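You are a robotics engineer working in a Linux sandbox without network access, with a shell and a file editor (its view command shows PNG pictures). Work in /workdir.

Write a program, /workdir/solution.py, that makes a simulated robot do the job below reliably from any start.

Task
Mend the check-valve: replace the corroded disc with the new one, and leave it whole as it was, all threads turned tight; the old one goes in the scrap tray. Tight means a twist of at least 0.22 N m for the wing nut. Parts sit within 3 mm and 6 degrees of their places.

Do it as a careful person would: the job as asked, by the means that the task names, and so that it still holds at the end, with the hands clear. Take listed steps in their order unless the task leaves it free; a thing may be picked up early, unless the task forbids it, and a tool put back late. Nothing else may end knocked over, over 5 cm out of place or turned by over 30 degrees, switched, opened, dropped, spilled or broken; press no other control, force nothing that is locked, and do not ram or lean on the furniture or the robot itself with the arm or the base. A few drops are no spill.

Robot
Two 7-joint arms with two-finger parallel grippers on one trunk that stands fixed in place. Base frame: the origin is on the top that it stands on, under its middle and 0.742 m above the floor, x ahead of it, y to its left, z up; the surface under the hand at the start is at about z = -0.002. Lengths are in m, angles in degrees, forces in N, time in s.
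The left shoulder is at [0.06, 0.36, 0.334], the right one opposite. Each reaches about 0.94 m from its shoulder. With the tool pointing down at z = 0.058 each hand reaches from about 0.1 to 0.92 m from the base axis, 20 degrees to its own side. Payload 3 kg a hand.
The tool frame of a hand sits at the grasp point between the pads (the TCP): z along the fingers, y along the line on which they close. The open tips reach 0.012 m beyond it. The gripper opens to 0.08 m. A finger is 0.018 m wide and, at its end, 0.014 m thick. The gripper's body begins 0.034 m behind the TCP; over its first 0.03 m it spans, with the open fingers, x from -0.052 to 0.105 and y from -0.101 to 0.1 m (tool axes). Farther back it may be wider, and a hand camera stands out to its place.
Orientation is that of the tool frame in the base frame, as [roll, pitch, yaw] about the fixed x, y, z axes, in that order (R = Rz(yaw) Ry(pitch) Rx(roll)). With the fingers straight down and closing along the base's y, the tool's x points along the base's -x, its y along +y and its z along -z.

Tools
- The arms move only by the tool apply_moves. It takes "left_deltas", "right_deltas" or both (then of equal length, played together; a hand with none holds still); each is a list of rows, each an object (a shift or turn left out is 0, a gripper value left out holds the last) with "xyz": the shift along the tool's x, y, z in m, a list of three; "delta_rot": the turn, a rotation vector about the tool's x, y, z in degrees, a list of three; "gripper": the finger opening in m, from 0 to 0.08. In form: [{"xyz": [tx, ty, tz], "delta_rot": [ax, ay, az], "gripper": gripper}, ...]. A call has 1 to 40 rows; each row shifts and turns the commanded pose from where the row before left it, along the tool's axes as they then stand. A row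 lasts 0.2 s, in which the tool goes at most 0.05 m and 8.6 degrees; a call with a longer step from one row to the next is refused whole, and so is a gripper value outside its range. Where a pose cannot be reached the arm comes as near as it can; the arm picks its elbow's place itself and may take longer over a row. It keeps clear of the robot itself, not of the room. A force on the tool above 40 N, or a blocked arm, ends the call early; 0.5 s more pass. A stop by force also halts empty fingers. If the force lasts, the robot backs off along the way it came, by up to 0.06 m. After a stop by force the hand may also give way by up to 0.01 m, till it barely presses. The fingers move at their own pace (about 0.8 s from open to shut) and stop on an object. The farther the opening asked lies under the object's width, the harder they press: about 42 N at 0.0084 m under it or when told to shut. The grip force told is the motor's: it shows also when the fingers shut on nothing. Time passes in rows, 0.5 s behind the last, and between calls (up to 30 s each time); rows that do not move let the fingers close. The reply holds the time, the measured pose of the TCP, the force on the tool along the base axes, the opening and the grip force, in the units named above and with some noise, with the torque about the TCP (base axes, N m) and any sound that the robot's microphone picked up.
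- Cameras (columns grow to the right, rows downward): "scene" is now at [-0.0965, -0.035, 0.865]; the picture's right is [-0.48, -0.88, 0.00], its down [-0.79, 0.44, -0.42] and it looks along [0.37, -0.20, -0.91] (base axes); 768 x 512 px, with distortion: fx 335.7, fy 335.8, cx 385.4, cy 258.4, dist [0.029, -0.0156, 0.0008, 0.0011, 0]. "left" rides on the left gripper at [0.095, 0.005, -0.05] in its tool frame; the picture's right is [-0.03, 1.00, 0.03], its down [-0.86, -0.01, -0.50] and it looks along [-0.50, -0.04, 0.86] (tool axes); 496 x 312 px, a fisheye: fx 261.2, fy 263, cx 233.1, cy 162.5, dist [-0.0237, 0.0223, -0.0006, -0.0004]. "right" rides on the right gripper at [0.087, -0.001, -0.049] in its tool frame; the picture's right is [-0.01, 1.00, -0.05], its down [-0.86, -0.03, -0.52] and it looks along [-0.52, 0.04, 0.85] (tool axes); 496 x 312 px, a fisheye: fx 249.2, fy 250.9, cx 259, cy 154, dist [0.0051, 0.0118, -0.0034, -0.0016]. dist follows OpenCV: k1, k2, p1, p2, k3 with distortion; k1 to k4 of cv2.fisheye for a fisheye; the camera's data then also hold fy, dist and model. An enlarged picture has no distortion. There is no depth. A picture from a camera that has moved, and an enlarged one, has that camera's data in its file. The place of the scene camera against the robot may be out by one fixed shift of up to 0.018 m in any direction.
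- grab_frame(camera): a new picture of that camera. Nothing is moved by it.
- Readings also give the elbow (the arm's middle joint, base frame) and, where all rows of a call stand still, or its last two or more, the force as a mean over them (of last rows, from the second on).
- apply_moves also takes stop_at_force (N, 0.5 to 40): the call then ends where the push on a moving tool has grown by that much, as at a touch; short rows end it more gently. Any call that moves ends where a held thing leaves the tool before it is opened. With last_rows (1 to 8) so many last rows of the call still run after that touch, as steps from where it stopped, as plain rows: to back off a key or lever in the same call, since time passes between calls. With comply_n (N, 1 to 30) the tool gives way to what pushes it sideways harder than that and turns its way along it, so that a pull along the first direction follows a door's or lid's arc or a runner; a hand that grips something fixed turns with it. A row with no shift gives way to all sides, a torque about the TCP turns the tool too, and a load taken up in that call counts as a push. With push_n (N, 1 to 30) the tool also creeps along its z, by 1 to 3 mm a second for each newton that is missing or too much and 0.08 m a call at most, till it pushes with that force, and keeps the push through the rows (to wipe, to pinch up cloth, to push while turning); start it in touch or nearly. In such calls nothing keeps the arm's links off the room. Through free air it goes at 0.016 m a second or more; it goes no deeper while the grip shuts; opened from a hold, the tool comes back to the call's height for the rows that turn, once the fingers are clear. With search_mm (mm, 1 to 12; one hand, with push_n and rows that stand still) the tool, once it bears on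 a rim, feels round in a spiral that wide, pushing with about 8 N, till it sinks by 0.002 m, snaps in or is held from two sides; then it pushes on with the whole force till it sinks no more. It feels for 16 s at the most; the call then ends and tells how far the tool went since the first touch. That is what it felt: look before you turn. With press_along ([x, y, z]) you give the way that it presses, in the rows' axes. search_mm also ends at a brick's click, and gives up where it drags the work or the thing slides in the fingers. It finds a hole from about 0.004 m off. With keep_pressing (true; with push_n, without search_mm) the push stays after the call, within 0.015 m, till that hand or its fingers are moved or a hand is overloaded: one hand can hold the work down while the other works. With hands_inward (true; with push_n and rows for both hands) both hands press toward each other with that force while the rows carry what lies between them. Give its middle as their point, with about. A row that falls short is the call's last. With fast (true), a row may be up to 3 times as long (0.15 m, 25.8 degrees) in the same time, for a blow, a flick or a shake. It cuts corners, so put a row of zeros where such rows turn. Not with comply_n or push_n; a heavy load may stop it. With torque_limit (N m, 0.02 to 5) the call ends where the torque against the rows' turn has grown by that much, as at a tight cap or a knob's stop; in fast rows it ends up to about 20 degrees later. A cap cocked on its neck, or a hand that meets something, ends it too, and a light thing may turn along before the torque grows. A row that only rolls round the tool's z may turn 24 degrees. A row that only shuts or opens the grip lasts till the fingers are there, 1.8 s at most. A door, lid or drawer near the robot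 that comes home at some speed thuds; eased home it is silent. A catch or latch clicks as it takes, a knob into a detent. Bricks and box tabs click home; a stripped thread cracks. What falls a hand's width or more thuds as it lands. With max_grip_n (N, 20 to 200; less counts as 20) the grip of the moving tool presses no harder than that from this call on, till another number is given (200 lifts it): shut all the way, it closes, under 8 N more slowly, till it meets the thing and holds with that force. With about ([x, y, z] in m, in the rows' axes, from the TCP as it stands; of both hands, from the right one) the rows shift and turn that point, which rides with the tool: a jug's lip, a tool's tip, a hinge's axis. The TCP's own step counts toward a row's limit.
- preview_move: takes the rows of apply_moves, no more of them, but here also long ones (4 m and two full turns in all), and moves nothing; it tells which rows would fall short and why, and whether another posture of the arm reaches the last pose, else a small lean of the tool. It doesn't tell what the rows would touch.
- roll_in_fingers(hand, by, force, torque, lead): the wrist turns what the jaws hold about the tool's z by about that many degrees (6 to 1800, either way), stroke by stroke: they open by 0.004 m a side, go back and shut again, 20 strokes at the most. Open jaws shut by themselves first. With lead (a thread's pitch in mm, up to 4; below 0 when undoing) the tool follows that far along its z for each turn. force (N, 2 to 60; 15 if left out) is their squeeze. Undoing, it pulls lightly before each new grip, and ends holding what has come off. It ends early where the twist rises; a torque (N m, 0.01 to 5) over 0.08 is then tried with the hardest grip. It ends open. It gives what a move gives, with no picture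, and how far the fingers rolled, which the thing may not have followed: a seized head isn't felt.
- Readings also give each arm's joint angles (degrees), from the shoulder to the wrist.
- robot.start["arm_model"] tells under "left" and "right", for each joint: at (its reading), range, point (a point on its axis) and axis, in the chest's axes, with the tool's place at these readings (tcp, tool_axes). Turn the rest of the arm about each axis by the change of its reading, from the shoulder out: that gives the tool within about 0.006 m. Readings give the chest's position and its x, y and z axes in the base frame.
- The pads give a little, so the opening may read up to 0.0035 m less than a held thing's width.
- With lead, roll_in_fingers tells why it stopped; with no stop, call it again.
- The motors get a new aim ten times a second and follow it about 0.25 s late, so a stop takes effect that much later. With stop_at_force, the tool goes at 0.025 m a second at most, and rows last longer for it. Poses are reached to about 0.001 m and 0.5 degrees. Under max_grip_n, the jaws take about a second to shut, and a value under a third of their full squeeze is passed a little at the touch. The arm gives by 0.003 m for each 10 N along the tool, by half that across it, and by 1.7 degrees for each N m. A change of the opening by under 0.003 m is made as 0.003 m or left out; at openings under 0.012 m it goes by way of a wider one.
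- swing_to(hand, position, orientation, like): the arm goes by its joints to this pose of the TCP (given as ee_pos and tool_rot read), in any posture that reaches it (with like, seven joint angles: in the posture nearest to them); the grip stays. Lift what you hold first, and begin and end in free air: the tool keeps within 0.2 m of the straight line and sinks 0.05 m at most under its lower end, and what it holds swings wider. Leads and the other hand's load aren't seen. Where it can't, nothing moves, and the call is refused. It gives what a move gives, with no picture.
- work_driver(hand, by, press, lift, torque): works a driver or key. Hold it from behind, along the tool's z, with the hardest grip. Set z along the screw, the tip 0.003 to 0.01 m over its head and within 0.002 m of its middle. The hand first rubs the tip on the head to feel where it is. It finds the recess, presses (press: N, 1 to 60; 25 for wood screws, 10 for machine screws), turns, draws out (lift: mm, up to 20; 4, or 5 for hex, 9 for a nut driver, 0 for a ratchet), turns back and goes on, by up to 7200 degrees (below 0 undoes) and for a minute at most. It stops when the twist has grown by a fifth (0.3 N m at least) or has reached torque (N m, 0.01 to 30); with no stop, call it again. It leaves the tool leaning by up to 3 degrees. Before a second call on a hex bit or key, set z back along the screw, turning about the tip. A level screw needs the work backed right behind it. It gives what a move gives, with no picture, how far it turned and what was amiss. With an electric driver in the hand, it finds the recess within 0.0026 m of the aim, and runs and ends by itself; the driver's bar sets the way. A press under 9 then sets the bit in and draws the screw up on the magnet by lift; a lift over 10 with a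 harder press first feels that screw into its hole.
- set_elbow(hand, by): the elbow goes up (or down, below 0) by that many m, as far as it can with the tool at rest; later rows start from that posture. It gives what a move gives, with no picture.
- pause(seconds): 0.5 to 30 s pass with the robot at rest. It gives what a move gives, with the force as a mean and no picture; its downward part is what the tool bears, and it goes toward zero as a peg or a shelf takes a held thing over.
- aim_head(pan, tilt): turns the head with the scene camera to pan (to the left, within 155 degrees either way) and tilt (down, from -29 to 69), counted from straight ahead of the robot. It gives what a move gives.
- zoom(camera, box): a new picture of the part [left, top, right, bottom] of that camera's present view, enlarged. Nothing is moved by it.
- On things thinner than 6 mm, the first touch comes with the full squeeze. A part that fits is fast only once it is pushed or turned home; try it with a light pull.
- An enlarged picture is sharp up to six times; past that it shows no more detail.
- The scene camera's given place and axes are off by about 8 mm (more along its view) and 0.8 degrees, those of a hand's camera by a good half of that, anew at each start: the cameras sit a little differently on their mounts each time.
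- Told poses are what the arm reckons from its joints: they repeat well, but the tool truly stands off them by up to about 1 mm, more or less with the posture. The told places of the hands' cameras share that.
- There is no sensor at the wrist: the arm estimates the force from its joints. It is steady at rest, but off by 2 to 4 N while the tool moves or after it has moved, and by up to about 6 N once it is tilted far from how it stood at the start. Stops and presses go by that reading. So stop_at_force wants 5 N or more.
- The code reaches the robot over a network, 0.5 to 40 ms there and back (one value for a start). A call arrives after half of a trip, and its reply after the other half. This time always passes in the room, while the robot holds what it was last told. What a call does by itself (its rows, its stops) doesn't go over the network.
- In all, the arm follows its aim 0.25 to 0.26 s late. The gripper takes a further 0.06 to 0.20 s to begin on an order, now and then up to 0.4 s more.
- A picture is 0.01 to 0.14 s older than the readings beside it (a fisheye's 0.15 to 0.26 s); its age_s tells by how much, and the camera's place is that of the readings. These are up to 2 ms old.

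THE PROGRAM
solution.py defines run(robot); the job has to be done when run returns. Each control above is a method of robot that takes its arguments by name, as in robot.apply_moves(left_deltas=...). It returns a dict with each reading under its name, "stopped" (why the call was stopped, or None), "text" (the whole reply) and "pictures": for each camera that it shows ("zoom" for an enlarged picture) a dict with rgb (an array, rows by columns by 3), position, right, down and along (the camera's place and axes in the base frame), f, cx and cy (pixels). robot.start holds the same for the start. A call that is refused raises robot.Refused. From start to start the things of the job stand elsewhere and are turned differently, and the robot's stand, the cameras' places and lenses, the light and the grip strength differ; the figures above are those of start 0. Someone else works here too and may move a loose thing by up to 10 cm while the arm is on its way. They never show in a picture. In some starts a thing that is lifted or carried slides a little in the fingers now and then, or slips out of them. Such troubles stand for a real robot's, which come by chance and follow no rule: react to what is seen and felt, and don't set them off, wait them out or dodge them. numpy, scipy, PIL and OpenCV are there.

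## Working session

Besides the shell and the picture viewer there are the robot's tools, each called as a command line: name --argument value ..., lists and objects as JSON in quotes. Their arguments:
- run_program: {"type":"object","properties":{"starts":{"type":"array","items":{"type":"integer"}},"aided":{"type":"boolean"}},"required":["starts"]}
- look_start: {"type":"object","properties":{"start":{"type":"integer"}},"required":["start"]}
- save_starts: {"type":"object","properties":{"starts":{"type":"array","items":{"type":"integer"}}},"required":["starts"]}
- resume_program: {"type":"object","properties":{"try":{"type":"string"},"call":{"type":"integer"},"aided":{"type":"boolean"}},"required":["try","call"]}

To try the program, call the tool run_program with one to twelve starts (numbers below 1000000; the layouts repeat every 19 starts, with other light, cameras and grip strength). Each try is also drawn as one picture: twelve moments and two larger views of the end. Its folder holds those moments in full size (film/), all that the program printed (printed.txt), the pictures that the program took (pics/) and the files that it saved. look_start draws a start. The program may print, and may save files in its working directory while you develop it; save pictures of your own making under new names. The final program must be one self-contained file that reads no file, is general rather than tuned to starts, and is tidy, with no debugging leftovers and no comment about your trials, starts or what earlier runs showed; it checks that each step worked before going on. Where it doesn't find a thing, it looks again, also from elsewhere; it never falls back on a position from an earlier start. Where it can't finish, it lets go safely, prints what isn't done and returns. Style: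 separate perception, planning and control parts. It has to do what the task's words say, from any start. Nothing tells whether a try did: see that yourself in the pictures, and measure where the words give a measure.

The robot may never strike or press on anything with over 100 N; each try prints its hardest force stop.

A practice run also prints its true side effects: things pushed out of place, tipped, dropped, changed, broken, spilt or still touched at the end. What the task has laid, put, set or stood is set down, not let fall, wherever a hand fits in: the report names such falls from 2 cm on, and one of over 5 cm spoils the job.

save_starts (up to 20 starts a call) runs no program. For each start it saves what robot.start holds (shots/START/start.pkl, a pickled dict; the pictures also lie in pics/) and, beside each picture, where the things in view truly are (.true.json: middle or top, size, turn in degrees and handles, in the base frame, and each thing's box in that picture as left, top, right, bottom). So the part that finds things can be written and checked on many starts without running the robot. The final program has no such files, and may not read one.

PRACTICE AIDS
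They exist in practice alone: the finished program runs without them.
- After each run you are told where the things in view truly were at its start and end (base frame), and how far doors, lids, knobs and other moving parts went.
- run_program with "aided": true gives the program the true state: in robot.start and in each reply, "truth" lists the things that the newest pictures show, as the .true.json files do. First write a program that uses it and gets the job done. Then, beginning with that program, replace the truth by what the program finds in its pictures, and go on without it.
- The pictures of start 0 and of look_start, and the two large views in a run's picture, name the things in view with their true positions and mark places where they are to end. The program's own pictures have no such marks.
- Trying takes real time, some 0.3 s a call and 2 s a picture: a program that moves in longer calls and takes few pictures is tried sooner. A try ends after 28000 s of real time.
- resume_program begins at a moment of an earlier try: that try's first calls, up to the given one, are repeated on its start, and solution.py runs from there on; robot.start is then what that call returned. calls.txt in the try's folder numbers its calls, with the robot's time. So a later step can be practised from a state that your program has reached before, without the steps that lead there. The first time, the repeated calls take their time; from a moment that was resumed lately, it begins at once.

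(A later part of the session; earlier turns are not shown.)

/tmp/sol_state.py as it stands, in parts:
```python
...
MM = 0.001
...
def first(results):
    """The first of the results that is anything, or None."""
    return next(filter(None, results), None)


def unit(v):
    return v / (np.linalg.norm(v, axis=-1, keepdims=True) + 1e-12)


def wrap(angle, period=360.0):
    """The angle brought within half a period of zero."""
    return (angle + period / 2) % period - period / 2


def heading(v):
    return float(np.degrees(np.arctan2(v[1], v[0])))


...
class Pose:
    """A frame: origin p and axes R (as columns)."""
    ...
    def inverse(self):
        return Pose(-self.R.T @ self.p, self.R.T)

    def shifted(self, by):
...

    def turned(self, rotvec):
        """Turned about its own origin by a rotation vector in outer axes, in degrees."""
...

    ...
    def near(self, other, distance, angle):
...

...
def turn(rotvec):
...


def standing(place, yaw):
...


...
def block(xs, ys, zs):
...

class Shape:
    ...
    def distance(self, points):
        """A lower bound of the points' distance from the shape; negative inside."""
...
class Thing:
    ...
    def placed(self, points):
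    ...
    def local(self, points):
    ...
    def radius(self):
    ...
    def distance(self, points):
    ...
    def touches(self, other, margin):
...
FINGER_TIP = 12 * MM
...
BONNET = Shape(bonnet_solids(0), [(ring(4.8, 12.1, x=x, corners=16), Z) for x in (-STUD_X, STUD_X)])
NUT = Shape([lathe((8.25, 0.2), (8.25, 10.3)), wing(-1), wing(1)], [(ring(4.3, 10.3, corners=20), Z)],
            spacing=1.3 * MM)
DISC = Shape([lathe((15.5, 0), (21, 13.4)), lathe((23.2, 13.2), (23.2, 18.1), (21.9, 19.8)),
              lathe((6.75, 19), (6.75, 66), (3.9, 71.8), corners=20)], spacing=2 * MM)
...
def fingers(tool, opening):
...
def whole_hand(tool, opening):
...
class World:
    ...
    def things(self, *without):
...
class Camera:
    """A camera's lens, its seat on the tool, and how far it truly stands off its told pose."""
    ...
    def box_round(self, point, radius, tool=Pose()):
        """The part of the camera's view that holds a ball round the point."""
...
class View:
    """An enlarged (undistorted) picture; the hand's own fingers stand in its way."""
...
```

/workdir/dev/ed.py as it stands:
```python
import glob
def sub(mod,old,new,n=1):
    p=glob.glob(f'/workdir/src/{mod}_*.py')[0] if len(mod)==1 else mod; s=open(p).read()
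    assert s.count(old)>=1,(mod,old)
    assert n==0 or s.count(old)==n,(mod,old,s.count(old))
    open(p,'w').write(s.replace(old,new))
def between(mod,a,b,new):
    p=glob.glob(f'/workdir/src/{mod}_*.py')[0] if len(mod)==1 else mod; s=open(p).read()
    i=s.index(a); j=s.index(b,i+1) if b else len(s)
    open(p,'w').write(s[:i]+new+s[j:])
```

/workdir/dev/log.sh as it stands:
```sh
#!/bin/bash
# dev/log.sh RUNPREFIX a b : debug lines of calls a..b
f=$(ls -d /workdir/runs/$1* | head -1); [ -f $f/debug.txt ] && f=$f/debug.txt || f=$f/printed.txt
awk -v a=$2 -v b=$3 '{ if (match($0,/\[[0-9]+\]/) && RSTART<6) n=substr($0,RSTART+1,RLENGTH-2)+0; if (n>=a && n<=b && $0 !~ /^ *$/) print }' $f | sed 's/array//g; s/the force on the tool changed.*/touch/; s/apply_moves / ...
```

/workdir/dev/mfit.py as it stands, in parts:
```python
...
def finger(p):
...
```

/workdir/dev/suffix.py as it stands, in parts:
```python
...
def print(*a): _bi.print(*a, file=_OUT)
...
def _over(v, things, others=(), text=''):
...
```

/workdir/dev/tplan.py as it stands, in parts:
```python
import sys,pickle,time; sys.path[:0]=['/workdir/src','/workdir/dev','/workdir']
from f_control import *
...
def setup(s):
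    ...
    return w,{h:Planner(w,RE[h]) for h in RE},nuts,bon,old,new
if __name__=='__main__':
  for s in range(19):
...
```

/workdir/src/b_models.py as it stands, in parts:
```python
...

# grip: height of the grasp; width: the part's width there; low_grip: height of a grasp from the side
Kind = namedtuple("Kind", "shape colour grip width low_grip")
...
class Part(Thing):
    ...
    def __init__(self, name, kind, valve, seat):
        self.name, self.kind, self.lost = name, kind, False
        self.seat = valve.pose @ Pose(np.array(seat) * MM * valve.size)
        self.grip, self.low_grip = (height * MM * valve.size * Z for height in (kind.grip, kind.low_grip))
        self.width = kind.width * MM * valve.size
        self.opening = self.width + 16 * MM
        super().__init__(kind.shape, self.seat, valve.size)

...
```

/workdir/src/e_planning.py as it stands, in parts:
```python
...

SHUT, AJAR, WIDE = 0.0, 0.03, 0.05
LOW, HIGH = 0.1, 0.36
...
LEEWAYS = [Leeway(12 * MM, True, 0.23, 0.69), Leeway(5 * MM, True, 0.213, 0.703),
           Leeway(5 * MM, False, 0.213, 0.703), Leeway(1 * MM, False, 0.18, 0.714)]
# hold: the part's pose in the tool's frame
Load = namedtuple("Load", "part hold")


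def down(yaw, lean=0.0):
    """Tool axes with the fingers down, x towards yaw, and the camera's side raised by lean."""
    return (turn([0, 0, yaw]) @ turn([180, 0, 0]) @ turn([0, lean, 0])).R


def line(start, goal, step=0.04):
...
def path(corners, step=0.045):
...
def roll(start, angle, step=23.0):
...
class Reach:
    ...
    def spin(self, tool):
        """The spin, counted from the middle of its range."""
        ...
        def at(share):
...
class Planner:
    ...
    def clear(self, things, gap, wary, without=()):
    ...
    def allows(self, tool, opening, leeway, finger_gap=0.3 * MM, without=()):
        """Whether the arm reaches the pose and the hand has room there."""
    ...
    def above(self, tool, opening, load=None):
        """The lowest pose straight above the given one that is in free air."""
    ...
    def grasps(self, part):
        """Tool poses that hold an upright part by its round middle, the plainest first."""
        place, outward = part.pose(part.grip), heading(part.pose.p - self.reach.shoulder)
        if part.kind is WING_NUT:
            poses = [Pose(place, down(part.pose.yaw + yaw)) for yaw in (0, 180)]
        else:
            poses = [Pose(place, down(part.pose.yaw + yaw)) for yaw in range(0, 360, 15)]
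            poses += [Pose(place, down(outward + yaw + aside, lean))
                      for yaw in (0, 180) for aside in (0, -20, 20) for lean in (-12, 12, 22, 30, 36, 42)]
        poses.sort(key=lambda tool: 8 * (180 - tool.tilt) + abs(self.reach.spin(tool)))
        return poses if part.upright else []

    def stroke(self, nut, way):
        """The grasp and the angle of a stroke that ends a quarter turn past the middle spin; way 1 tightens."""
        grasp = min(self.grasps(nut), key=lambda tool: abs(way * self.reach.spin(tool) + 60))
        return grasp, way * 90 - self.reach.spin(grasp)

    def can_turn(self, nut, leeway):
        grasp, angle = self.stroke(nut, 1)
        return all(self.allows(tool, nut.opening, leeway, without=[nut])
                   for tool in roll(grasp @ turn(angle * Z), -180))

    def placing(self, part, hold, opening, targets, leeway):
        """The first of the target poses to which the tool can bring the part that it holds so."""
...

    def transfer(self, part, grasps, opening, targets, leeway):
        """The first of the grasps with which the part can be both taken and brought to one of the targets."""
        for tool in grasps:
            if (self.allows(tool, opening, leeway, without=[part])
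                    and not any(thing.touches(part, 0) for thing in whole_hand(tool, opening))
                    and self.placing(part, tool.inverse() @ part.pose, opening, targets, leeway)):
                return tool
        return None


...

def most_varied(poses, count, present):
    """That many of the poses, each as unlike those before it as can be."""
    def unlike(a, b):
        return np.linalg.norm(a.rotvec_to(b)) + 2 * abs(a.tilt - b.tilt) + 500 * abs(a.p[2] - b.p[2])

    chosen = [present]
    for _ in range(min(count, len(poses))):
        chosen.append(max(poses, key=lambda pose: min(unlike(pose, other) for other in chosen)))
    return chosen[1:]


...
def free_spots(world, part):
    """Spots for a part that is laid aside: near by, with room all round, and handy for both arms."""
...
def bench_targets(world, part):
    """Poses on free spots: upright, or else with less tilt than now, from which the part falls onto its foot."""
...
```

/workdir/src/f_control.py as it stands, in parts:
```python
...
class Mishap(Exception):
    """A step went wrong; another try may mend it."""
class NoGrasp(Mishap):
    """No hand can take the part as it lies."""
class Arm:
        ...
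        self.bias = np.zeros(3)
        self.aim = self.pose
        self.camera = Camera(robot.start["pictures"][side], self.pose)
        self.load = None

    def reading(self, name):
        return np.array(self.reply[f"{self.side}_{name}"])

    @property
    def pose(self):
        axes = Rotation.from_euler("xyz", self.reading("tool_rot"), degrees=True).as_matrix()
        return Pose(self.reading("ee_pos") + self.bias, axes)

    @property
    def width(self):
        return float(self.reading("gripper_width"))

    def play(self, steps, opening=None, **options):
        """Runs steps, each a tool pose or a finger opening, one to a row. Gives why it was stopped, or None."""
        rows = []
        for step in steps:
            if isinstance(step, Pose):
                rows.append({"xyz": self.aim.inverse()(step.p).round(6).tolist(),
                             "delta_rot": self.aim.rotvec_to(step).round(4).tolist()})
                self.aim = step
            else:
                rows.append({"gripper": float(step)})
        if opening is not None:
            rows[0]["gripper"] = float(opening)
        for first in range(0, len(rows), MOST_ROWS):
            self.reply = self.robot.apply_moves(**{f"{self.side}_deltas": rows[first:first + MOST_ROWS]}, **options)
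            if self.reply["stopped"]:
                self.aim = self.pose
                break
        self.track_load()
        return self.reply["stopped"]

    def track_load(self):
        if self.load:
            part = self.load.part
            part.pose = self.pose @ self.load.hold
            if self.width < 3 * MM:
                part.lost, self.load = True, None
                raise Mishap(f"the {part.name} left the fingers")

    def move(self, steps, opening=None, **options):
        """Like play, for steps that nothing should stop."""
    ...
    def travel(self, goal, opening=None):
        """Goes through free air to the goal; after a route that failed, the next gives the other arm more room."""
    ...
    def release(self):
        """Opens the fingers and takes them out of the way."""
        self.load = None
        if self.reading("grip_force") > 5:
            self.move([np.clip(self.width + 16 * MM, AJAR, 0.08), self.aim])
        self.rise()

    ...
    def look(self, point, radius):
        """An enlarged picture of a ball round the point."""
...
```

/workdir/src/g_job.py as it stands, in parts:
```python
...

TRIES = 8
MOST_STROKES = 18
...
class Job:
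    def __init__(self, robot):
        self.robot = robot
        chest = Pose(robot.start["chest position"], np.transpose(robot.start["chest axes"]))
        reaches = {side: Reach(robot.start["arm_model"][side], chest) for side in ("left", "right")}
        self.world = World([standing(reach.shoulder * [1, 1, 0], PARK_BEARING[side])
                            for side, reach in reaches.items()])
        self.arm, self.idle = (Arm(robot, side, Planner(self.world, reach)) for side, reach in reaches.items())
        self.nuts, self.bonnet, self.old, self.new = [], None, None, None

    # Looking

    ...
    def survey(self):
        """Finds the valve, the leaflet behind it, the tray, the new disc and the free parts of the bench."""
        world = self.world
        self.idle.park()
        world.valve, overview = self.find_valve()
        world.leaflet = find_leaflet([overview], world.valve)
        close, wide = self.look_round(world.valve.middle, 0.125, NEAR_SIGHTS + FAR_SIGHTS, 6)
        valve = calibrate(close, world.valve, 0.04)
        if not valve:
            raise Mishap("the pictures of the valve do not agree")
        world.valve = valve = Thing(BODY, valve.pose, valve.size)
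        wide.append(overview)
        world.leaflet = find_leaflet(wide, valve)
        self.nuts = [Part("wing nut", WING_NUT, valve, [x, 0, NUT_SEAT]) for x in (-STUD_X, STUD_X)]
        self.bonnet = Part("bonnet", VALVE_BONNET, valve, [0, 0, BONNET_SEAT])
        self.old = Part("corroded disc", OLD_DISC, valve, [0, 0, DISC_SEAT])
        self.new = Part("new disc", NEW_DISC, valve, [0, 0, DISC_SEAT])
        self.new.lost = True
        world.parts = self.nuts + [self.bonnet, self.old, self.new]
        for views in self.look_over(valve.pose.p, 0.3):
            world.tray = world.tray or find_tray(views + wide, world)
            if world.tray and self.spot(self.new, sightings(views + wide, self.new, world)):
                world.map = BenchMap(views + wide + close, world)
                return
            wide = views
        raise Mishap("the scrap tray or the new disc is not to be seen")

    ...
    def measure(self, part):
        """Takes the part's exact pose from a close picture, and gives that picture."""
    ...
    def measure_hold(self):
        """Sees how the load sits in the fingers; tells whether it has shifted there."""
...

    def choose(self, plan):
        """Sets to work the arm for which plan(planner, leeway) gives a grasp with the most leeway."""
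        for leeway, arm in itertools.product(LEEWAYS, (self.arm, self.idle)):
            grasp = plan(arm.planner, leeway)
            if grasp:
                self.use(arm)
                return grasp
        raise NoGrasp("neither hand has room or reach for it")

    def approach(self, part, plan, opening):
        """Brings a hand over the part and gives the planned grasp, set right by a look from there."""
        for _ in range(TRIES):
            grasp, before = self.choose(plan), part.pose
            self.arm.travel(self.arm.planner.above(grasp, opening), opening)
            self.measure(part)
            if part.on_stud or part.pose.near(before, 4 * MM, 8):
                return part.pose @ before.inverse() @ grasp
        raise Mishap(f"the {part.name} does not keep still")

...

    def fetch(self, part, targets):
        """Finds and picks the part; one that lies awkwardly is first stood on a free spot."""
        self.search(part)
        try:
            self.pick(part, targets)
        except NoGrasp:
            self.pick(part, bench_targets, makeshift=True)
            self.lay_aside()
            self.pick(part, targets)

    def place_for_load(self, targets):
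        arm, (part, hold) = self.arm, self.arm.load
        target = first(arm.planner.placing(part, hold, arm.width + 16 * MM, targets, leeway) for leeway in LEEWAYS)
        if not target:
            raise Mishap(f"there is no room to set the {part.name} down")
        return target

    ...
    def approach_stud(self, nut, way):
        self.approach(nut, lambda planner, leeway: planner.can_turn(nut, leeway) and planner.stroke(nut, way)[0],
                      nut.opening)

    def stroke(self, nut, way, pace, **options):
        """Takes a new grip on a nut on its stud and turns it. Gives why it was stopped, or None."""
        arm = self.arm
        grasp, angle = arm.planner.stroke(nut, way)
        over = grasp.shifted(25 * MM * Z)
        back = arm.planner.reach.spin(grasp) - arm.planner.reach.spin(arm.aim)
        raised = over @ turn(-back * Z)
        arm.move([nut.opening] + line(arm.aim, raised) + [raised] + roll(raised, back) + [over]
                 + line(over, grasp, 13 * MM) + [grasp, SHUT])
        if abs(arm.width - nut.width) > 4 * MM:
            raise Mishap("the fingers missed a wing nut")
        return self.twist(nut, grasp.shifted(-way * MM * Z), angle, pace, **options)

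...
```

```bash
cd /workdir && dev/log.sh 024_start9 126 165 220; python3 dev/mont.py 3 0.7 runs/024_start9/ov0{35,36,37,38,39,40,41,42,43}.jpg
```

```text
[126] 329s held corroded disc shift [0.1 0.2 0.4] turn [ 0. -0.6 0.4] sup 0.61 err [-0.7 0.6 -0.3] yaw 1.4 tilt 0.6/0 #34
 [127] 
[127] 354s MISHAP the corroded disc left the fingers
[127] 354s == free_hand left
[129] 357s == scrap corroded disc left
[135] 370s tray [ 358.8 -434.8 -8.7] yaw 25.8 [141. 120. 60.] err [2.8 2.2 0.3] yaw 89.8 tilt 0.0/0 #35
[143] 389s anyhow corroded disc [ 402.8 -336.1 19.9] yaw -31.6 sup 0.22 err [ 110.9 -119.3 10.5] yaw -38.6 tilt 92.3/109 ['#36', '#37', '#38']
[149] 412s sightings corroded disc [([ 259.9, -247.5, 17.7])] ['#39', '#40', '#41']
[156] 428s anyhow corroded disc [ 245.6 -263.8 19.4] yaw -96.1 sup 0.61 err [ 0.3 -0.2 -0.2] yaw 76.9 tilt 108.8/109 ['#42', '#43', '#44']
[156] 428s MISHAP neither hand has room or reach for it
[156] 428s MISHAP neither hand has room or reach for it
[156] 428s == free_hand left
[157] 436s == scrap corroded disc left
[163] 448s tray [ 354.5 -436.7 -8.7] yaw 25.9 [150. 120. 60.] err [-1.5 0.3 0.3] yaw 89.9 tilt 0.0/0 #45
[163] 448s MISHAP neither hand has room or reach for it
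[163] 448s MISHAP neither hand has room or reach for it
[163] 448s == free_hand left
[163] 448s == scrap corroded disc left
```

View /workdir/pics/v.png

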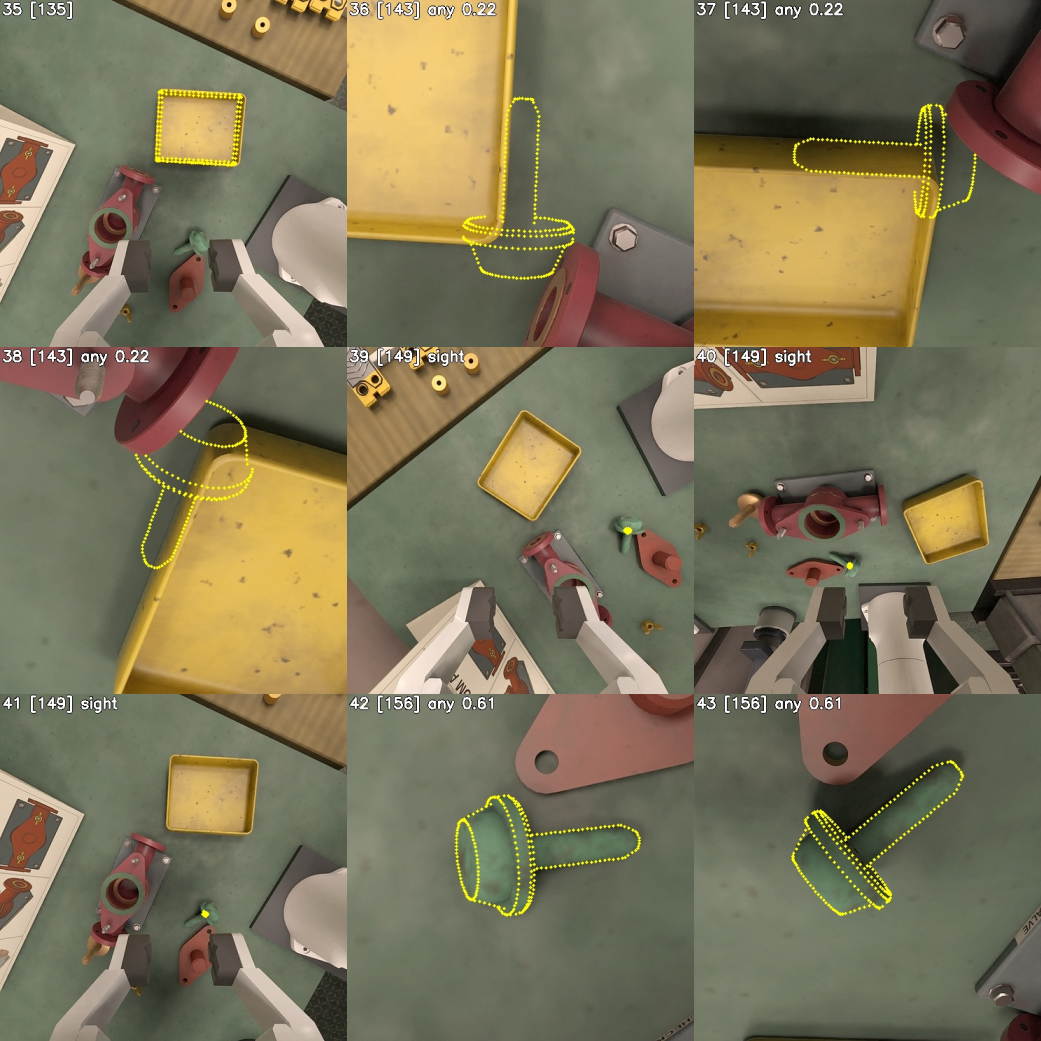

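```bash
cd /workdir && grep -h "anyhow wing\|anyhow bonnet" runs/*/printed.txt runs/*/debug.txt | cut -c1-170 | sort -u; dev/log.sh 020_start30 60 135 170 | grep -v twist | head -50
```

```text
[110] 280s anyhow wing nut [ 298.8 -104.9   -8.7] yaw -68.8 sup 0.84 err [-0.1 -0.9  0.8] yaw 0.2 tilt 0.3/0 ['#30', '#31', '#32']
[148] 385s anyhow bonnet [ 200.6 -127.5   -5.2] yaw -45.2 sup 0.80 err [-0.4  0.5  0.3] yaw -0.2 tilt 0.0/0 ['#35', '#36', '#37']
[164] 393s anyhow bonnet [322.4 140.   -1. ] yaw -85.5 sup 0.85 err [ 0.4  0.1 -0.8] yaw -0.5 tilt 0.0/0 ['#46', '#47', '#48']
[180] 446s anyhow bonnet [480.1 122.1  -7.3] yaw 106.8 sup 0.74 err [0.2 1.1 0.1] yaw -0.2 tilt 0.1/0 ['#49', '#50', '#51']
[221] 548s anyhow bonnet [167.5  50.   -8.8] yaw -73.5 sup 0.79 err [-0.6  0.   0.6] yaw 0.5 tilt 0.1/0 ['#60', '#61', '#62']
[87] 228s anyhow wing nut [ 277.5 -115.9   -0.9] yaw -86.0 sup 0.84 err [ 0.  -0.7  0.1] yaw 0.0 tilt 89.7/90 ['#22', '#23', '#24']
[71] 199s held wing nut shift [-0.6 -0.2 0.7] turn [ 0. -0.1 -6.1] sup 0.81 err [ 0.9 -0.6 -0.6] yaw -0.3 tilt 0.1/0 #18
 [72] heard: thud stopped in row 7 (left hand): the held thing left the tool; is now the measured one
[72] 201s MISHAP the wing nut left the fingers
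[72] 201s == free_hand left
[74] 204s == take_off wing nut left
[80] 215s sightings wing nut [([ 267.4, -119.4, 6. ])] ['#19', '#20', '#21']
[87] 228s anyhow wing nut [ 277.5 -115.9 -0.9] yaw -86.0 sup 0.84 err [ 0. -0.7 0.1] yaw 0.0 tilt 89.7/90 ['#22', '#23', '#24']
[87] 228s == put_aside wing nut left
[87] 228s MISHAP neither hand has room or reach for it
[90] 245s match wing nut [ 277.4 -115.4 -0.9] yaw -86.2 sup 0.87 err [-0.1 -0.1 0.1] yaw -0.2 tilt 89.7/90 #25
[94] 250s held wing nut shift [-0.3 0.2 0.4] turn [0. 0.1 0.4] sup 0.92 err [-0.4 -0. -0.3] yaw -0.6 tilt 89.6/90 #26
 [95] heard: thud stopped in row 15 (left hand): the held thing left the tool; is now the measured one
[95] 254s MISHAP the wing nut left the fingers
[95] 254s == free_hand left
[97] 257s == take_off wing nut left
[103] 267s sightings wing nut [([ 295.9, -104.7, 11. ]), ([ 363.9, -200.2, 21.9]), ([346.2, 212.3, 5. ])] ['#27', '#28', '#29']
[110] 280s anyhow wing nut [ 298.8 -104.9 -8.7] yaw -68.8 sup 0.84 err [-0.1 -0.9 0.8] yaw 0.2 tilt 0.3/0 ['#30', '#31', '#32']
[110] 280s == put_aside wing nut left
[110] 280s == take_off wing nut left
[112] 291s stud h 0.90 (was 0.00) yaw 59 dyaw 59 sup 0.87 err [0.7 0. 0.8] yaw -0.5 tilt 0.0/0 #33
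[118] 310s stud h 1.37 (was 1.57) yaw 73 dyaw -0 sup 0.89 err [0.1 0. 0.3] yaw -0.1 tilt 0.0/0 #34
[72] the wing nut left the fingers
[87] neither hand has room or reach for it
[95] the wing nut left the fingers
```

```bash
cd /workdir/dev && python3 - <<'E'
from ed import *
between('b','# grip: height','OLD_DISC','''# grip: height of the grasp; width: the part's width there; handles: heights at which it can be taken anyhow
Kind = namedtuple("Kind", "shape colour grip width handles")
WING_NUT = Kind(NUT, "brass", 14.0, 16.5, [15, 5])
VALVE_BONNET = Kind(BONNET, "red", 32.0, 29.0, [34, 4])
NEW_DISC = Kind(DISC, "brass", 65.0, 13.5, [40, 56, 15])
''')
sub('b','''        self.grip, self.low_grip = (height * MM * valve.size * Z for height in (kind.grip, kind.low_grip))
''','''        self.grip = kind.grip * MM * valve.size * Z
''')
sub('e','''SHUT, AJAR, WIDE = 0.0, 0.03, 0.05''','''SHUT, AJAR, WIDE = 0.0, 0.03, 0.08''')
sub('f','AJAR, 0.08)','AJAR, WIDE)')
sub('e','''Load = namedtuple("Load", "part hold")
''','''Load = namedtuple("Load", "part hold")
Grasp = namedtuple("Grasp", "tool opening")
''')
sub('e','''        return poses if part.upright else []''','''        return [Grasp(tool, part.opening) for tool in poses if part.upright]''')
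sub('e','"""Tool poses that hold an upright','"""Grasps that hold an upright')
sub('e','''        grasp = min(self.grasps(nut), key=lambda tool: abs(way * self.reach.spin(tool) + 60))
        return grasp, way * 90 - self.reach.spin(grasp)''','''        grasp = min(self.grasps(nut), key=lambda grasp: abs(way * self.reach.spin(grasp.tool) + 60))
        return grasp, way * 90 - self.reach.spin(grasp.tool)''')
sub('e','roll(grasp @ turn(angle * Z), -180))','roll(grasp.tool @ turn(angle * Z), -180))')
between('e','    def transfer','def most_varied','''    def admits(self, part, grasp, leeway):
        """Whether the hand can come straight down to the grasp."""
        tool, opening = grasp
        way = (thing for rise in range(0, 70, 10) for thing in whole_hand(tool.shifted(rise * MM * Z), opening))
        return self.allows(tool, opening, leeway, without=[part]) and self.clear(way, 0, False, self.world.stands)

    def transfer(self, part, grasps, targets, leeway):
        """The first of the grasps with which the part can be both taken and brought to one of the targets."""
        return first(grasp for grasp in grasps if self.admits(part, grasp, leeway)
                     and self.placing(part, grasp.tool.inverse() @ part.pose, grasp.opening, targets, leeway))


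def between_pads(part, hold, depths=(-6 * MM, FINGER_TIP), half_width=9 * MM):
    """The middle and the width of what lies between the pads of a part so posed in the tool's frame."""
    x, y, z = part.at(hold).placed(part.shape.points).T
    y = y[(np.abs(x) < half_width) & (z > depths[0]) & (z < depths[1])]
    return ((y.min() + y.max()) / 2, np.ptp(y)) if len(y) else (0.0, 0.0)


def settled_hold(part, tool, width):
    """The part's pose in the tool's frame once the pads, now width apart, have turned and centred it."""
    holds = [tool.turned(yaw * Z).inverse() @ part.pose for yaw in sorted(range(-48, 49, 3), key=abs)]
    hold = min(holds, key=lambda hold: max(abs(between_pads(part, hold)[1] - width), 3 * MM))
    return hold.shifted(-between_pads(part, hold)[0] * Y)


def pinch(part, tool, play):
    """The grasp at about that pose with that play on each side, or None where the pads would find no hold."""
    hold = tool.inverse() @ part.pose
    middle, widest = between_pads(part, hold, (-6 * MM, FINGER_TIP + 1 * MM), 11 * MM)
    held, inner = between_pads(part, hold)[1], between_pads(part, hold, (-6 * MM, FINGER_TIP - 4 * MM))[1]
    if inner < 4 * MM or held - inner > 3 * MM or widest + 2 * play > WIDE:
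        return None
    return Grasp(tool @ Pose(middle * Y), max(widest + 2 * play, 13 * MM))


def makeshift_grasps(part):
    """Grasps for a part that has fallen over or is hemmed in; the first ones serve best to stand it up."""
    fallen, floor = part.pose.tilt > 30, part.foot + 1 * MM
    top = heading(part.pose.R[:, 2 if fallen else 0])
    ranked = []
    for yaw, lean, bank in itertools.product(range(0, 360, 15), (-22, -18, -10, 0, 15, 30, 44), (0, -14, 14, -28, 28)):
        axes = down(top + yaw, lean) @ turn(bank * X).R
        tips = min(finger.foot for finger in fingers(Pose(R=axes), part.opening))
        righting = 50 - lean if abs(wrap(yaw)) < 90 else 22 + lean
        cost = 4 * abs(wrap(yaw, 180)) - righting if fallen else abs(lean) + 0.3 * abs(wrap(yaw, 90))
        for (rank, handle), rise, play in itertools.product(enumerate(part.kind.handles), (0, 4, 10, 20), (7, 3)):
            place = part.placed(handle * MM * Z)
            tool = Pose([*place[:2], max(place[2], floor - tips) + rise * MM], axes)
            ranked.append((cost + 3 * abs(bank) + 20 * rank + 3 * rise - 4 * play, pinch(part, tool, play * MM)))
    return [grasp for _, grasp in sorted(ranked, key=lambda pair: pair[0]) if grasp]


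''')
between('g','    def approach(','    def fetch','''    def approach(self, part, plan):
        """Brings a hand over the part and gives the tool's pose for the planned grasp, set right by a look."""
        for _ in range(TRIES):
            (tool, opening), before = self.choose(plan, part), part.pose
            self.arm.travel(self.arm.planner.above(tool, opening), opening)
            self.measure(part)
            if part.on_stud or part.pose.near(before, 4 * MM, 8):
                return part.pose @ before.inverse() @ tool
        raise Mishap(f"the {part.name} does not keep still")

    def pick(self, part, targets, makeshift=False):
        """Takes the part up with a grasp that will also do for one of targets(world, part)."""
        def plan(planner, leeway):
            grasps = makeshift_grasps(part) if makeshift else planner.grasps(part)
            untried = (grasp for grasp in grasps if not any(grasp.tool.near(tool, 6 * MM, 20) for tool in self.misses))
            return planner.transfer(part, untried, targets(self.world, part), leeway)

        tool = self.approach(part, plan)
        arm = self.arm
        over = tool.shifted((arm.aim.p[2] - tool.p[2]) * Z)
        stopped = arm.play(line(arm.aim, over) + line(over, tool, 5 * MM) + [tool], stop_at_force=10)
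        if not stopped or arm.pose.near(tool, 3 * MM, 3):
            arm.move([SHUT, arm.aim])
        if not arm.grips or not makeshift and abs(arm.width - part.width) > 4 * MM:
            self.misses.append(tool)
            raise Mishap(f"the fingers missed the {part.name}")
        self.take_up(part)

    def take_up(self, part):
        arm = self.arm
        arm.load = Load(part, settled_hold(part, arm.pose, arm.width))
        arm.rise()
        self.measure_hold()

''')
sub('g','''    def choose(self, plan):''','''    def choose(self, plan, part):''')
sub('g','itertools.product(LEEWAYS, (self.arm, self.idle))','itertools.product(leeways_for(part), (self.arm, self.idle))')
sub('g','raise NoGrasp("neither hand has room or reach for it")','raise NoGrasp(f"neither hand has room or reach for the {part.name}")')
sub('g','''        target = first(arm.planner.placing(part, hold, arm.width + 16 * MM, targets, leeway) for leeway in LEEWAYS)
''','''        opening = min(arm.width + 16 * MM, WIDE)
        target = first(arm.planner.placing(part, hold, opening, targets, leeway) for leeway in leeways_for(part))
''')
sub('e','''def down(yaw''','''def leeways_for(part):
    """Standing a part up takes all the lean that the hand can have near the bench."""
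    return LEEWAYS if part.upright else LEEWAYS[1:]


def down(yaw''')
sub('g','''planner.stroke(nut, way)[0],
                      nut.opening)''','''planner.stroke(nut, way)[0])''')
sub('g','''        grasp, angle = arm.planner.stroke(nut, way)
''','''        (grasp, _), angle = arm.planner.stroke(nut, way)
''')
sub('g','''self.new = [], None, None, None
''','''self.new = [], None, None, None
        self.misses = []
''')
sub('f','''    def play(self''','''    @property
    def grips(self):
        return self.reading("grip_force") > 5 and self.width > 2 * MM

    def play(self''')
sub('f','if self.width < 3 * MM:','if self.width < 2 * MM:')
sub('g','TRIES = 8','TRIES = 12')
E
cat > /workdir/dev/trand.py <<'E'
import sys,time; sys.path[:0]=['/workdir/src','/workdir/dev','/workdir']
from g_job import *
from tplan import setup
import collections
class FakeMap:
    def __init__(s,w):
        s.w=w; s.cells=block(np.arange(.1,.55,.01),np.arange(-.5,.18,.01),[w.table]); s.room=np.min([s.cells[:,0]-.0,.6-s.cells[:,0],s.cells[:,1]+.55,.2-s.cells[:,1]],0)
    def clearance(s,p): return p[:,2].min()-s.w.table
def sample(rng,kind):
    s=rng.integers(19); w,PL,nuts,bon,old,new=setup(s); w.map=FakeMap(w)
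    w.parts=nuts+[bon,new]
    if kind!='nut':
        for p in nuts+[bon]: p.pose=standing(free_spots(w,p)[0],p.pose.yaw)
    part={'nut':nuts[0],'disc':new,'bonnet':bon}[kind]
    tilt=rng.choice({'nut':[0,90,90,116],'disc':[0,60,109,109,109],'bonnet':[0,0,122]}[kind])
    R=(turn(rng.uniform(0,360)*Z)@turn(tilt*X)@turn((rng.choice([0,19]) if kind=='nut' and tilt==90 else 0)*Z))
    while True:
        p=w.valve.pose.p+np.r_[rng.normal(size=2)*[.08,.11]+[-.02,.02],0]
        part.pose=R.shifted(p); part.pose=part.pose.shifted((w.table-part.foot)*Z)
        if kind=='nut' and w.valve.distance(p+[0,0,.003])[0]<0: part.pose=part.pose.shifted(.0075*Z)
        elif np.all(np.abs(w.tray.local(p)[:2])<w.tray.shape.corners.max(0)[:2]): part.pose=part.pose.shifted(.0045*Z)
        if not any(part.touches(t,.0002) for t in w.things(part)) and w.leaflet.local(p)[0]<0: return s,w,PL,part,tilt
if __name__=='__main__':
  rng=np.random.default_rng(int(sys.argv[3]) if len(sys.argv)>3 else 0); C=collections.Counter()
  for i in range(int(sys.argv[2])):
    s,w,PL,part,tilt=sample(rng,sys.argv[1]); t0=time.time(); G=makeshift_grasps(part); t1=time.time(); T=bench_targets(w,part); g=None
    for k,h in itertools.product(leeways_for(part),('left','right')):
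        g=PL[h].transfer(part,G,T,k)
        if g: break
    loc=(w.valve.local(part.middle)*1e3).round()[:2]
    if g:
        t=PL[h].placing(part,g.tool.inverse()@part.pose,g.opening,T,k); C['rest%d'%round(t.tilt)]+=1
        print(i,s,tilt,loc,h[0],LEEWAYS.index(k),'idx',G.index(g),len(G),'skew',round(abs(wrap(heading(g.tool.R[:,1])-90-heading(part.pose.R[:,2]),180))),'open',round(g.opening*1e3),'rest',round(t.tilt),f'{t1-t0:.1f} {time.time()-t1:.1f}s',flush=True)
    else: C['none']+=1; print(i,s,tilt,loc,'NONE',[t.radius.round(2) for t in w.things(part) if part.touches(t,.02)],f'{time.time()-t1:.1f}s',flush=True)
  print(C)
E
cd /workdir; export OMP_NUM_THREADS=1 OPENBLAS_NUM_THREADS=1; (timeout 550 python3 dev/trand.py disc 40 > /tmp/a.txt 2>&1 &  timeout 550 python3 dev/trand.py nut 40 > /tmp/b.txt 2>&1; wait); cat /tmp/a.txt /tmp/b.txt
```

```text
0 16 109 [-117.  124.] l 1 idx 2042 9108 skew 8 open 61 rest 109 1.9 2.1s
1 12 109 [ -1. -84.] l 1 idx 2799 9362 skew 45 open 70 rest 109 1.9 2.2s
2 7 109 [  81. -120.] l 1 idx 891 9066 skew 11 open 30 rest 109 1.8 1.3s
3 1 109 [-165.  -16.] l 1 idx 11 9066 skew 0 open 28 rest 36 1.8 0.7s
4 7 0 [ 72. -87.] l 0 idx 15 18848 skew 15 open 28 rest 0 1.8 0.0s
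5 7 109 [ -30. -125.] l 1 idx 1 9066 skew 0 open 28 rest 18 1.7 0.3s
6 16 0 [-11. -70.] l 0 idx 77 18784 skew 10 open 28 rest 0 1.8 0.1s
7 1 109 [-139.   97.] l 1 idx 387 9066 skew 0 open 61 rest 109 1.7 1.1s
8 14 60 [-220.   85.] l 1 idx 15 13266 skew 0 open 27 rest 0 1.7 0.0s
9 0 0 [ -61. -124.] l 0 idx 73 18848 skew 15 open 28 rest 0 1.8 0.1s
10 16 109 [  51. -148.] l 1 idx 396 9108 skew 0 open 62 rest 109 1.8 1.0s
11 10 109 [225.  82.] r 1 idx 1 9066 skew 0 open 28 rest 18 1.8 1.5s
12 9 109 [164.  96.] l 1 idx 6213 9118 skew 45 open 57 rest 109 1.8 1.7s
13 11 109 [-108. -123.] l 1 idx 71 9108 skew 2 open 29 rest 30 1.8 0.6s
14 3 0 [-137.    5.] l 0 idx 22 18880 skew 82 open 27 rest 0 1.9 0.0s
15 6 109 [140.   3.] l 1 idx 8670 9304 skew 75 open 47 rest 109 1.8 2.8s
16 13 0 [ -62. -199.] l 0 idx 1 18848 skew 6 open 28 rest 0 2.0 0.0s
17 17 109 [-80.  95.] l 1 idx 6431 9260 skew 64 open 57 rest 109 1.9 3.4s
18 12 60 [-137.   69.] l 1 idx 46 13316 skew 4 open 48 rest 0 1.8 0.1s
19 14 60 [ -51. -108.] l 1 idx 49 13266 skew 0 open 27 rest 10 1.9 0.2s
20 16 109 [ -45. -130.] l 1 idx 99 9108 skew 0 open 62 rest 109 2.0 1.1s
21 8 109 [-127.  -44.] l 1 idx 695 9302 skew 17 open 44 rest 109 1.9 1.2s
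22 12 60 [-205. -205.] l 1 idx 66 13316 skew 0 open 27 rest 18 1.9 0.4s
23 17 0 [   7. -181.] l 0 idx 23 18784 skew 56 open 27 rest 0 1.8 0.0s
24 1 60 [ 72. -64.] l 1 idx 11474 12692 skew 90 open 74 rest 18 1.8 4.3s
25 14 0 [ 252. -124.] r 0 idx 291 18880 skew 64 open 27 rest 0 1.8 2.7s
26 9 109 [  3. -96.] l 1 idx 4 9118 skew 0 open 28 rest 30 1.7 0.6s
27 9 109 [-88.  96.] l 1 idx 3782 9118 skew 34 open 35 rest 109 1.7 2.5s
28 1 0 [-114. -152.] l 0 idx 0 18848 skew 43 open 28 rest 0 1.9 0.0s
29 18 60 [ 126. -158.] l 1 idx 46 12542 skew 4 open 32 rest 0 1.8 0.1s
30 0 109 [-166.  -44.] l 1 idx 58 9118 skew 0 open 28 rest 109 1.7 0.9s
31 10 109 [-103. -126.] l 1 idx 4 9066 skew 0 open 28 rest 30 1.8 0.6s
32 1 0 [-162.  -77.] l 0 idx 0 18848 skew 0 open 28 rest 0 1.8 0.0s
33 6 60 [-76. -98.] l 1 idx 77 13324 skew 0 open 27 rest 10 1.8 0.2s
34 2 109 [-343.  -91.] l 1 idx 26 9302 skew 0 open 27 rest 109 1.8 0.9s
35 12 109 [-135.  -60.] l 1 idx 13 9362 skew 0 open 27 rest 10 1.8 0.2s
36 6 60 [ 73. -99.] l 1 idx 82 13324 skew 0 open 27 rest 0 1.9 0.1s
37 1 109 [-194.   85.] l 1 idx 26 9066 skew 0 open 28 rest 109 1.8 1.0s
38 9 109 [  88. -138.] l 1 idx 11 9118 skew 0 open 28 rest 45 1.8 0.9s
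39 12 109 [122. -89.] l 1 idx 186 9362 skew 4 open 31 rest 109 1.8 1.0s
Counter({'rest109': 15, 'rest0': 13, 'rest18': 4, 'rest30': 3, 'rest10': 3, 'rest36': 1, 'rest45': 1})
0 16 90 [-159.   31.] l 3 idx 1300 2536 skew 60 open 42 rest 90 0.8 6.0s
1 0 116 [  41. -123.] NONE [np.float64(0.36)] 3.3s
2 13 90 [ 47. -87.] l 1 idx 128 2458 skew 15 open 50 rest 36 0.8 0.8s
3 0 90 [-173.  -22.] r 1 idx 100 2458 skew 15 open 50 rest 24 0.8 1.3s
4 8 0 [ 78. -87.] l 0 idx 859 4196 skew 8 open 41 rest 0 0.8 0.4s
5 12 90 [ -13. -110.] l 1 idx 65 2030 skew 15 open 49 rest 90 0.8 1.0s
6 16 0 [-11. -70.] NONE [np.float64(0.11)] 10.2s
7 1 116 [-176. -134.] l 1 idx 3 1670 skew 0 open 49 rest 116 0.8 1.0s
8 13 90 [-186.  -35.] l 1 idx 4 2136 skew 0 open 49 rest 24 0.8 0.4s
9 7 90 [-39.  95.] NONE [] 5.3s
10 6 0 [127.  18.] r 1 idx 1729 4276 skew 69 open 33 rest 0 0.9 3.6s
11 10 0 [106.  45.] r 1 idx 844 4444 skew 33 open 27 rest 0 0.8 3.2s
12 14 0 [-222. -115.] l 0 idx 0 4092 skew 34 open 30 rest 0 0.9 0.0s
13 11 90 [-176.   97.] l 1 idx 26 2264 skew 0 open 49 rest 90 0.9 1.0s
14 12 0 [-130.  -63.] l 0 idx 1929 4340 skew 85 open 42 rest 0 0.8 0.8s
15 6 116 [-116. -111.] l 1 idx 666 1532 skew 60 open 41 rest 116 0.8 1.1s
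16 14 0 [-216.  -80.] l 0 idx 1 4092 skew 8 open 48 rest 0 0.8 0.0s
17 2 116 [ 66. -67.] NONE [np.float64(0.1)] 2.3s
18 0 90 [-118.   16.] r 1 idx 1687 2458 skew 53 open 23 rest 90 0.9 2.5s
19 18 90 [  35. -125.] l 1 idx 287 2320 skew 17 open 28 rest 90 0.8 1.1s
20 8 116 [-194.  -76.] l 1 idx 3 1476 skew 0 open 48 rest 116 0.8 1.0s
21 13 90 [-113.   82.] l 1 idx 414 2458 skew 30 open 48 rest 90 0.8 1.0s
22 2 90 [ 65. -24.] NONE [np.float64(0.1)] 3.6s
23 4 0 [105. -96.] r 3 idx 39 4276 skew 14 open 48 rest 0 0.8 5.5s
24 2 90 [-24.  95.] NONE [np.float64(0.29)] 4.8s
25 13 116 [233.  79.] r 1 idx 287 1622 skew 30 open 49 rest 116 0.8 1.3s
26 0 116 [196. -37.] r 3 idx 236 1622 skew 30 open 41 rest 116 0.8 2.9s
27 2 0 [16. 67.] NONE [np.float64(0.1)] 10.2s
28 9 90 [ -4. -73.] NONE [np.float64(0.11)] 4.3s
29 17 90 [160.  -7.] NONE [np.float64(0.1)] 3.2s
30 10 116 [-35.  71.] NONE [np.float64(0.11)] 3.3s
31 5 116 [-150. -138.] l 1 idx 3 1548 skew 0 open 49 rest 116 0.8 1.0s
32 18 0 [-79. -47.] l 3 idx 2162 4360 skew 2 open 44 rest 0 0.8 10.0s
33 13 90 [197. -47.] r 1 idx 519 2136 skew 45 open 46 rest 90 0.8 1.5s
34 9 90 [119.  96.] r 1 idx 588 2136 skew 45 open 42 rest 90 0.8 1.2s
35 18 90 [-104. -125.] l 1 idx 21 2604 skew 0 open 50 rest 36 0.8 0.6s
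36 12 0 [123. -18.] NONE [np.float64(0.1)] 7.7s
37 1 90 [-259.  -35.] l 1 idx 1 2204 skew 0 open 49 rest 18 0.8 0.3s
38 4 90 [ 92. -64.] NONE [np.float64(0.1)] 3.0s
39 14 0 [  50. -190.] l 0 idx 147 4092 skew 33 open 30 rest 0 0.8 0.1s
Counter({'none': 12, 'rest0': 9, 'rest90': 8, 'rest116': 6, 'rest36': 2, 'rest24': 2, 'rest18': 1})
```

```bash
cd /workdir && cat > /tmp/hand.py <<'E'
def _real_run(robot):
    job = Job(robot); arm = job.arm
    r = robot.aim_head(pan=15, tilt=35); sc = r['pictures']['scene']; cam = Camera(sc); eye = np.array(sc['position'])
    p = np.array([0.4, 0.05, 0.5]); d = unit(eye - p); side = unit(np.cross(d, Z)); up = np.cross(side, d)
    for z, y in ((-side, d), (-side, -d), (-side, up), (-side, -up), (unit(d - side), up)):
        R = np.stack([np.cross(y, z), y, z], 1)
        try: arm.reply = robot.swing_to(hand='left', position=p.tolist(), orientation=Rotation.from_matrix(R).as_euler('xyz', degrees=True).tolist())
        except robot.Refused as e: continue
        v = View(robot.zoom(camera='scene', box=cam.box_round(arm.pose([0.02, 0, -0.07]), 0.13))['pictures']['zoom'], cam)
        _over(v, whole_hand(arm.pose, arm.width))
E
python3 dev/build.py extra=/tmp/hand.py
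```

```text
1704 lines
```

run_program --starts '[0]' --aided true

```text
start 0: the program ran to its end; ended at 2 s after 1 calls; force stops 0; side effects: none; picture: runs/025_start0/film.png
truly, at the start (base frame, m): new disc middle [0.186, -0.095, 0.034], turned 173.0 degrees; valve bonnet middle [0.259, -0.235, 0.089], turned -91.0 degrees; wing nut middle [0.26, -0.179, 0.09], turned -91.0 degrees; wing nut middle [0.258, -0.292, 0.09], turned -91.0 degrees; scrap tray top [0.23, -0.443, 0.002], turned -66.0 degrees; valve leaflet middle [0.469, -0.331, 0.129], turned -86.0 degrees; scrap tray middle [0.23, -0.443, 0.013], turned -66.0 degrees; channel plate middle [0.353, -0.792, 0.011], turned -96.0 degrees
truly, at the end (base frame, m): new disc middle [0.186, -0.095, 0.034], turned 173.0 degrees; valve bonnet middle [0.259, -0.235, 0.089], turned -91.0 degrees; wing nut middle [0.26, -0.179, 0.09], turned -91.0 degrees; wing nut middle [0.258, -0.292, 0.09], turned -91.0 degrees; scrap tray top [0.23, -0.443, 0.002], turned -66.0 degrees; valve leaflet middle [0.469, -0.331, 0.129], turned -86.0 degrees; scrap tray middle [0.23, -0.443, 0.013], turned -66.0 degrees; channel plate middle [0.353, -0.792, 0.011], turned -96.0 degrees
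Traceback (most recent call last):
  File "solution.py", line 1816, in run
    try: _real_run(_R)
         ~~~~~~~~~^^^^
  File "solution.py", line 1803, in _real_run
    r = robot.aim_head(pan=15, tilt=35); sc = r['pictures']['scene']; cam = Camera(sc); eye = np.array(sc['position'])
                                              ~~~~~~~~~~~~~^^^^^^^^^
KeyError: 'scene'


calls 2 clock 2 real 1 cpu 0
```

```bash
cd /workdir && python3 dev/mont.py 3 0.75 runs/025_start0/ov*.jpg
```

```text
[ WARN:0@0.009] global loadsave.cpp:275 findDecoder imread_('runs/025_start0/ov*.jpg'): can't open/read file: check file path/integrity
Traceback (most recent call last):
  File "/workdir/dev/mont.py", line 12, in <module>
    if __name__=='__main__': mont(sys.argv[3:],int(sys.argv[1]),'/workdir/pics/v.png',float(sys.argv[2]))
                             ~~~~^^^^^^^^^^^^^^^^^^^^^^^^^^^^^^^^^^^^^^^^^^^^^^^^^^^^^^^^^^^^^^^^^^^^^^^^
  File "/workdir/dev/mont.py", line 4, in mont
    if scale!=1: ims=[cv2.resize(i,None,fx=scale,fy=scale,interpolation=cv2.INTER_AREA if scale<1 else cv2.INTER_CUBIC) for i in ims]
                      ~~~~~~~~~~^^^^^^^^^^^^^^^^^^^^^^^^^^^^^^^^^^^^^^^^^^^^^^^^^^^^^^^^^^^^^^^^^^^^^^^^^^^^^^^^^^^^^^^
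cv2.error: OpenCV(4.12.0) /io/opencv/modules/imgproc/src/resize.cpp:4208: error: (-215:Assertion failed) !ssize.empty() in function 'resize'
```

View /workdir/pics/v.png

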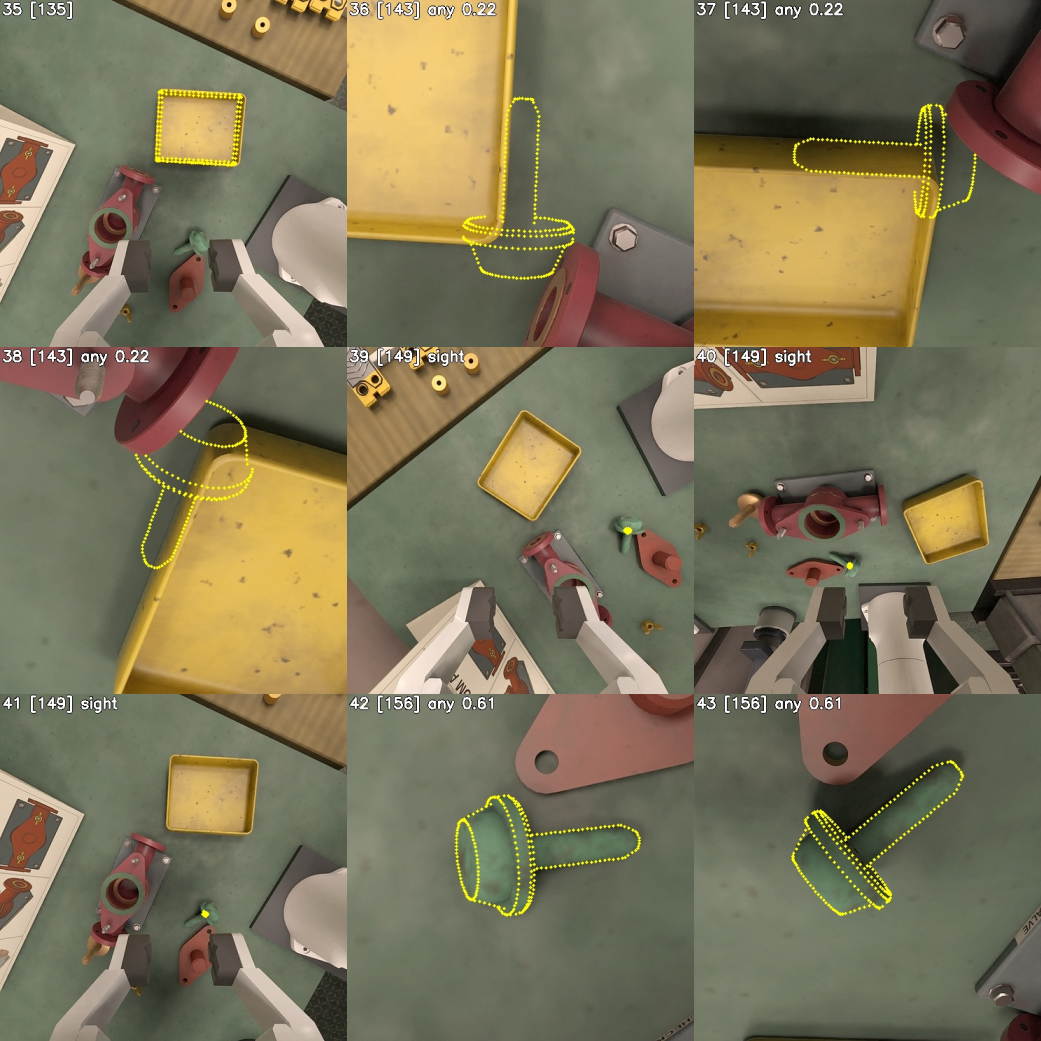

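```bash
cd /workdir && sed -i "s/sc = r\['pictures'\]/sc = robot.grab_frame(camera='scene')['pictures']/" /tmp/hand.py && python3 dev/build.py extra=/tmp/hand.py
```

```text
1704 lines
```

run_program --starts '[0]' --aided true

```text
start 0: the program ran to its end; ended at 17 s after 11 calls; force stops 0; side effects: none; picture: runs/026_start0/film.png
truly, at the start (base frame, m): new disc middle [0.186, -0.095, 0.034], turned 173.0 degrees; valve bonnet middle [0.259, -0.235, 0.089], turned -91.0 degrees; wing nut middle [0.26, -0.179, 0.09], turned -91.0 degrees; wing nut middle [0.258, -0.292, 0.09], turned -91.0 degrees; scrap tray top [0.23, -0.443, 0.002], turned -66.0 degrees; valve leaflet middle [0.469, -0.331, 0.129], turned -86.0 degrees; scrap tray middle [0.23, -0.443, 0.013], turned -66.0 degrees; channel plate middle [0.353, -0.792, 0.011], turned -96.0 degrees
truly, at the end (base frame, m): new disc middle [0.186, -0.095, 0.034], turned 173.0 degrees; valve bonnet middle [0.259, -0.235, 0.089], turned -91.0 degrees; wing nut middle [0.26, -0.179, 0.09], turned -91.0 degrees; wing nut middle [0.258, -0.292, 0.09], turned -91.0 degrees; scrap tray top [0.23, -0.443, 0.002], turned -66.0 degrees; valve leaflet middle [0.469, -0.331, 0.129], turned -86.0 degrees; scrap tray middle [0.23, -0.443, 0.013], turned -66.0 degrees; channel plate middle [0.353, -0.792, 0.011], turned -96.0 degrees

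calls 12 clock 17 real 16 cpu 0
```

```bash
cd /workdir && python3 dev/mont.py 3 0.6 runs/026_start0/ov*.jpg
```

```text
(no output)
```

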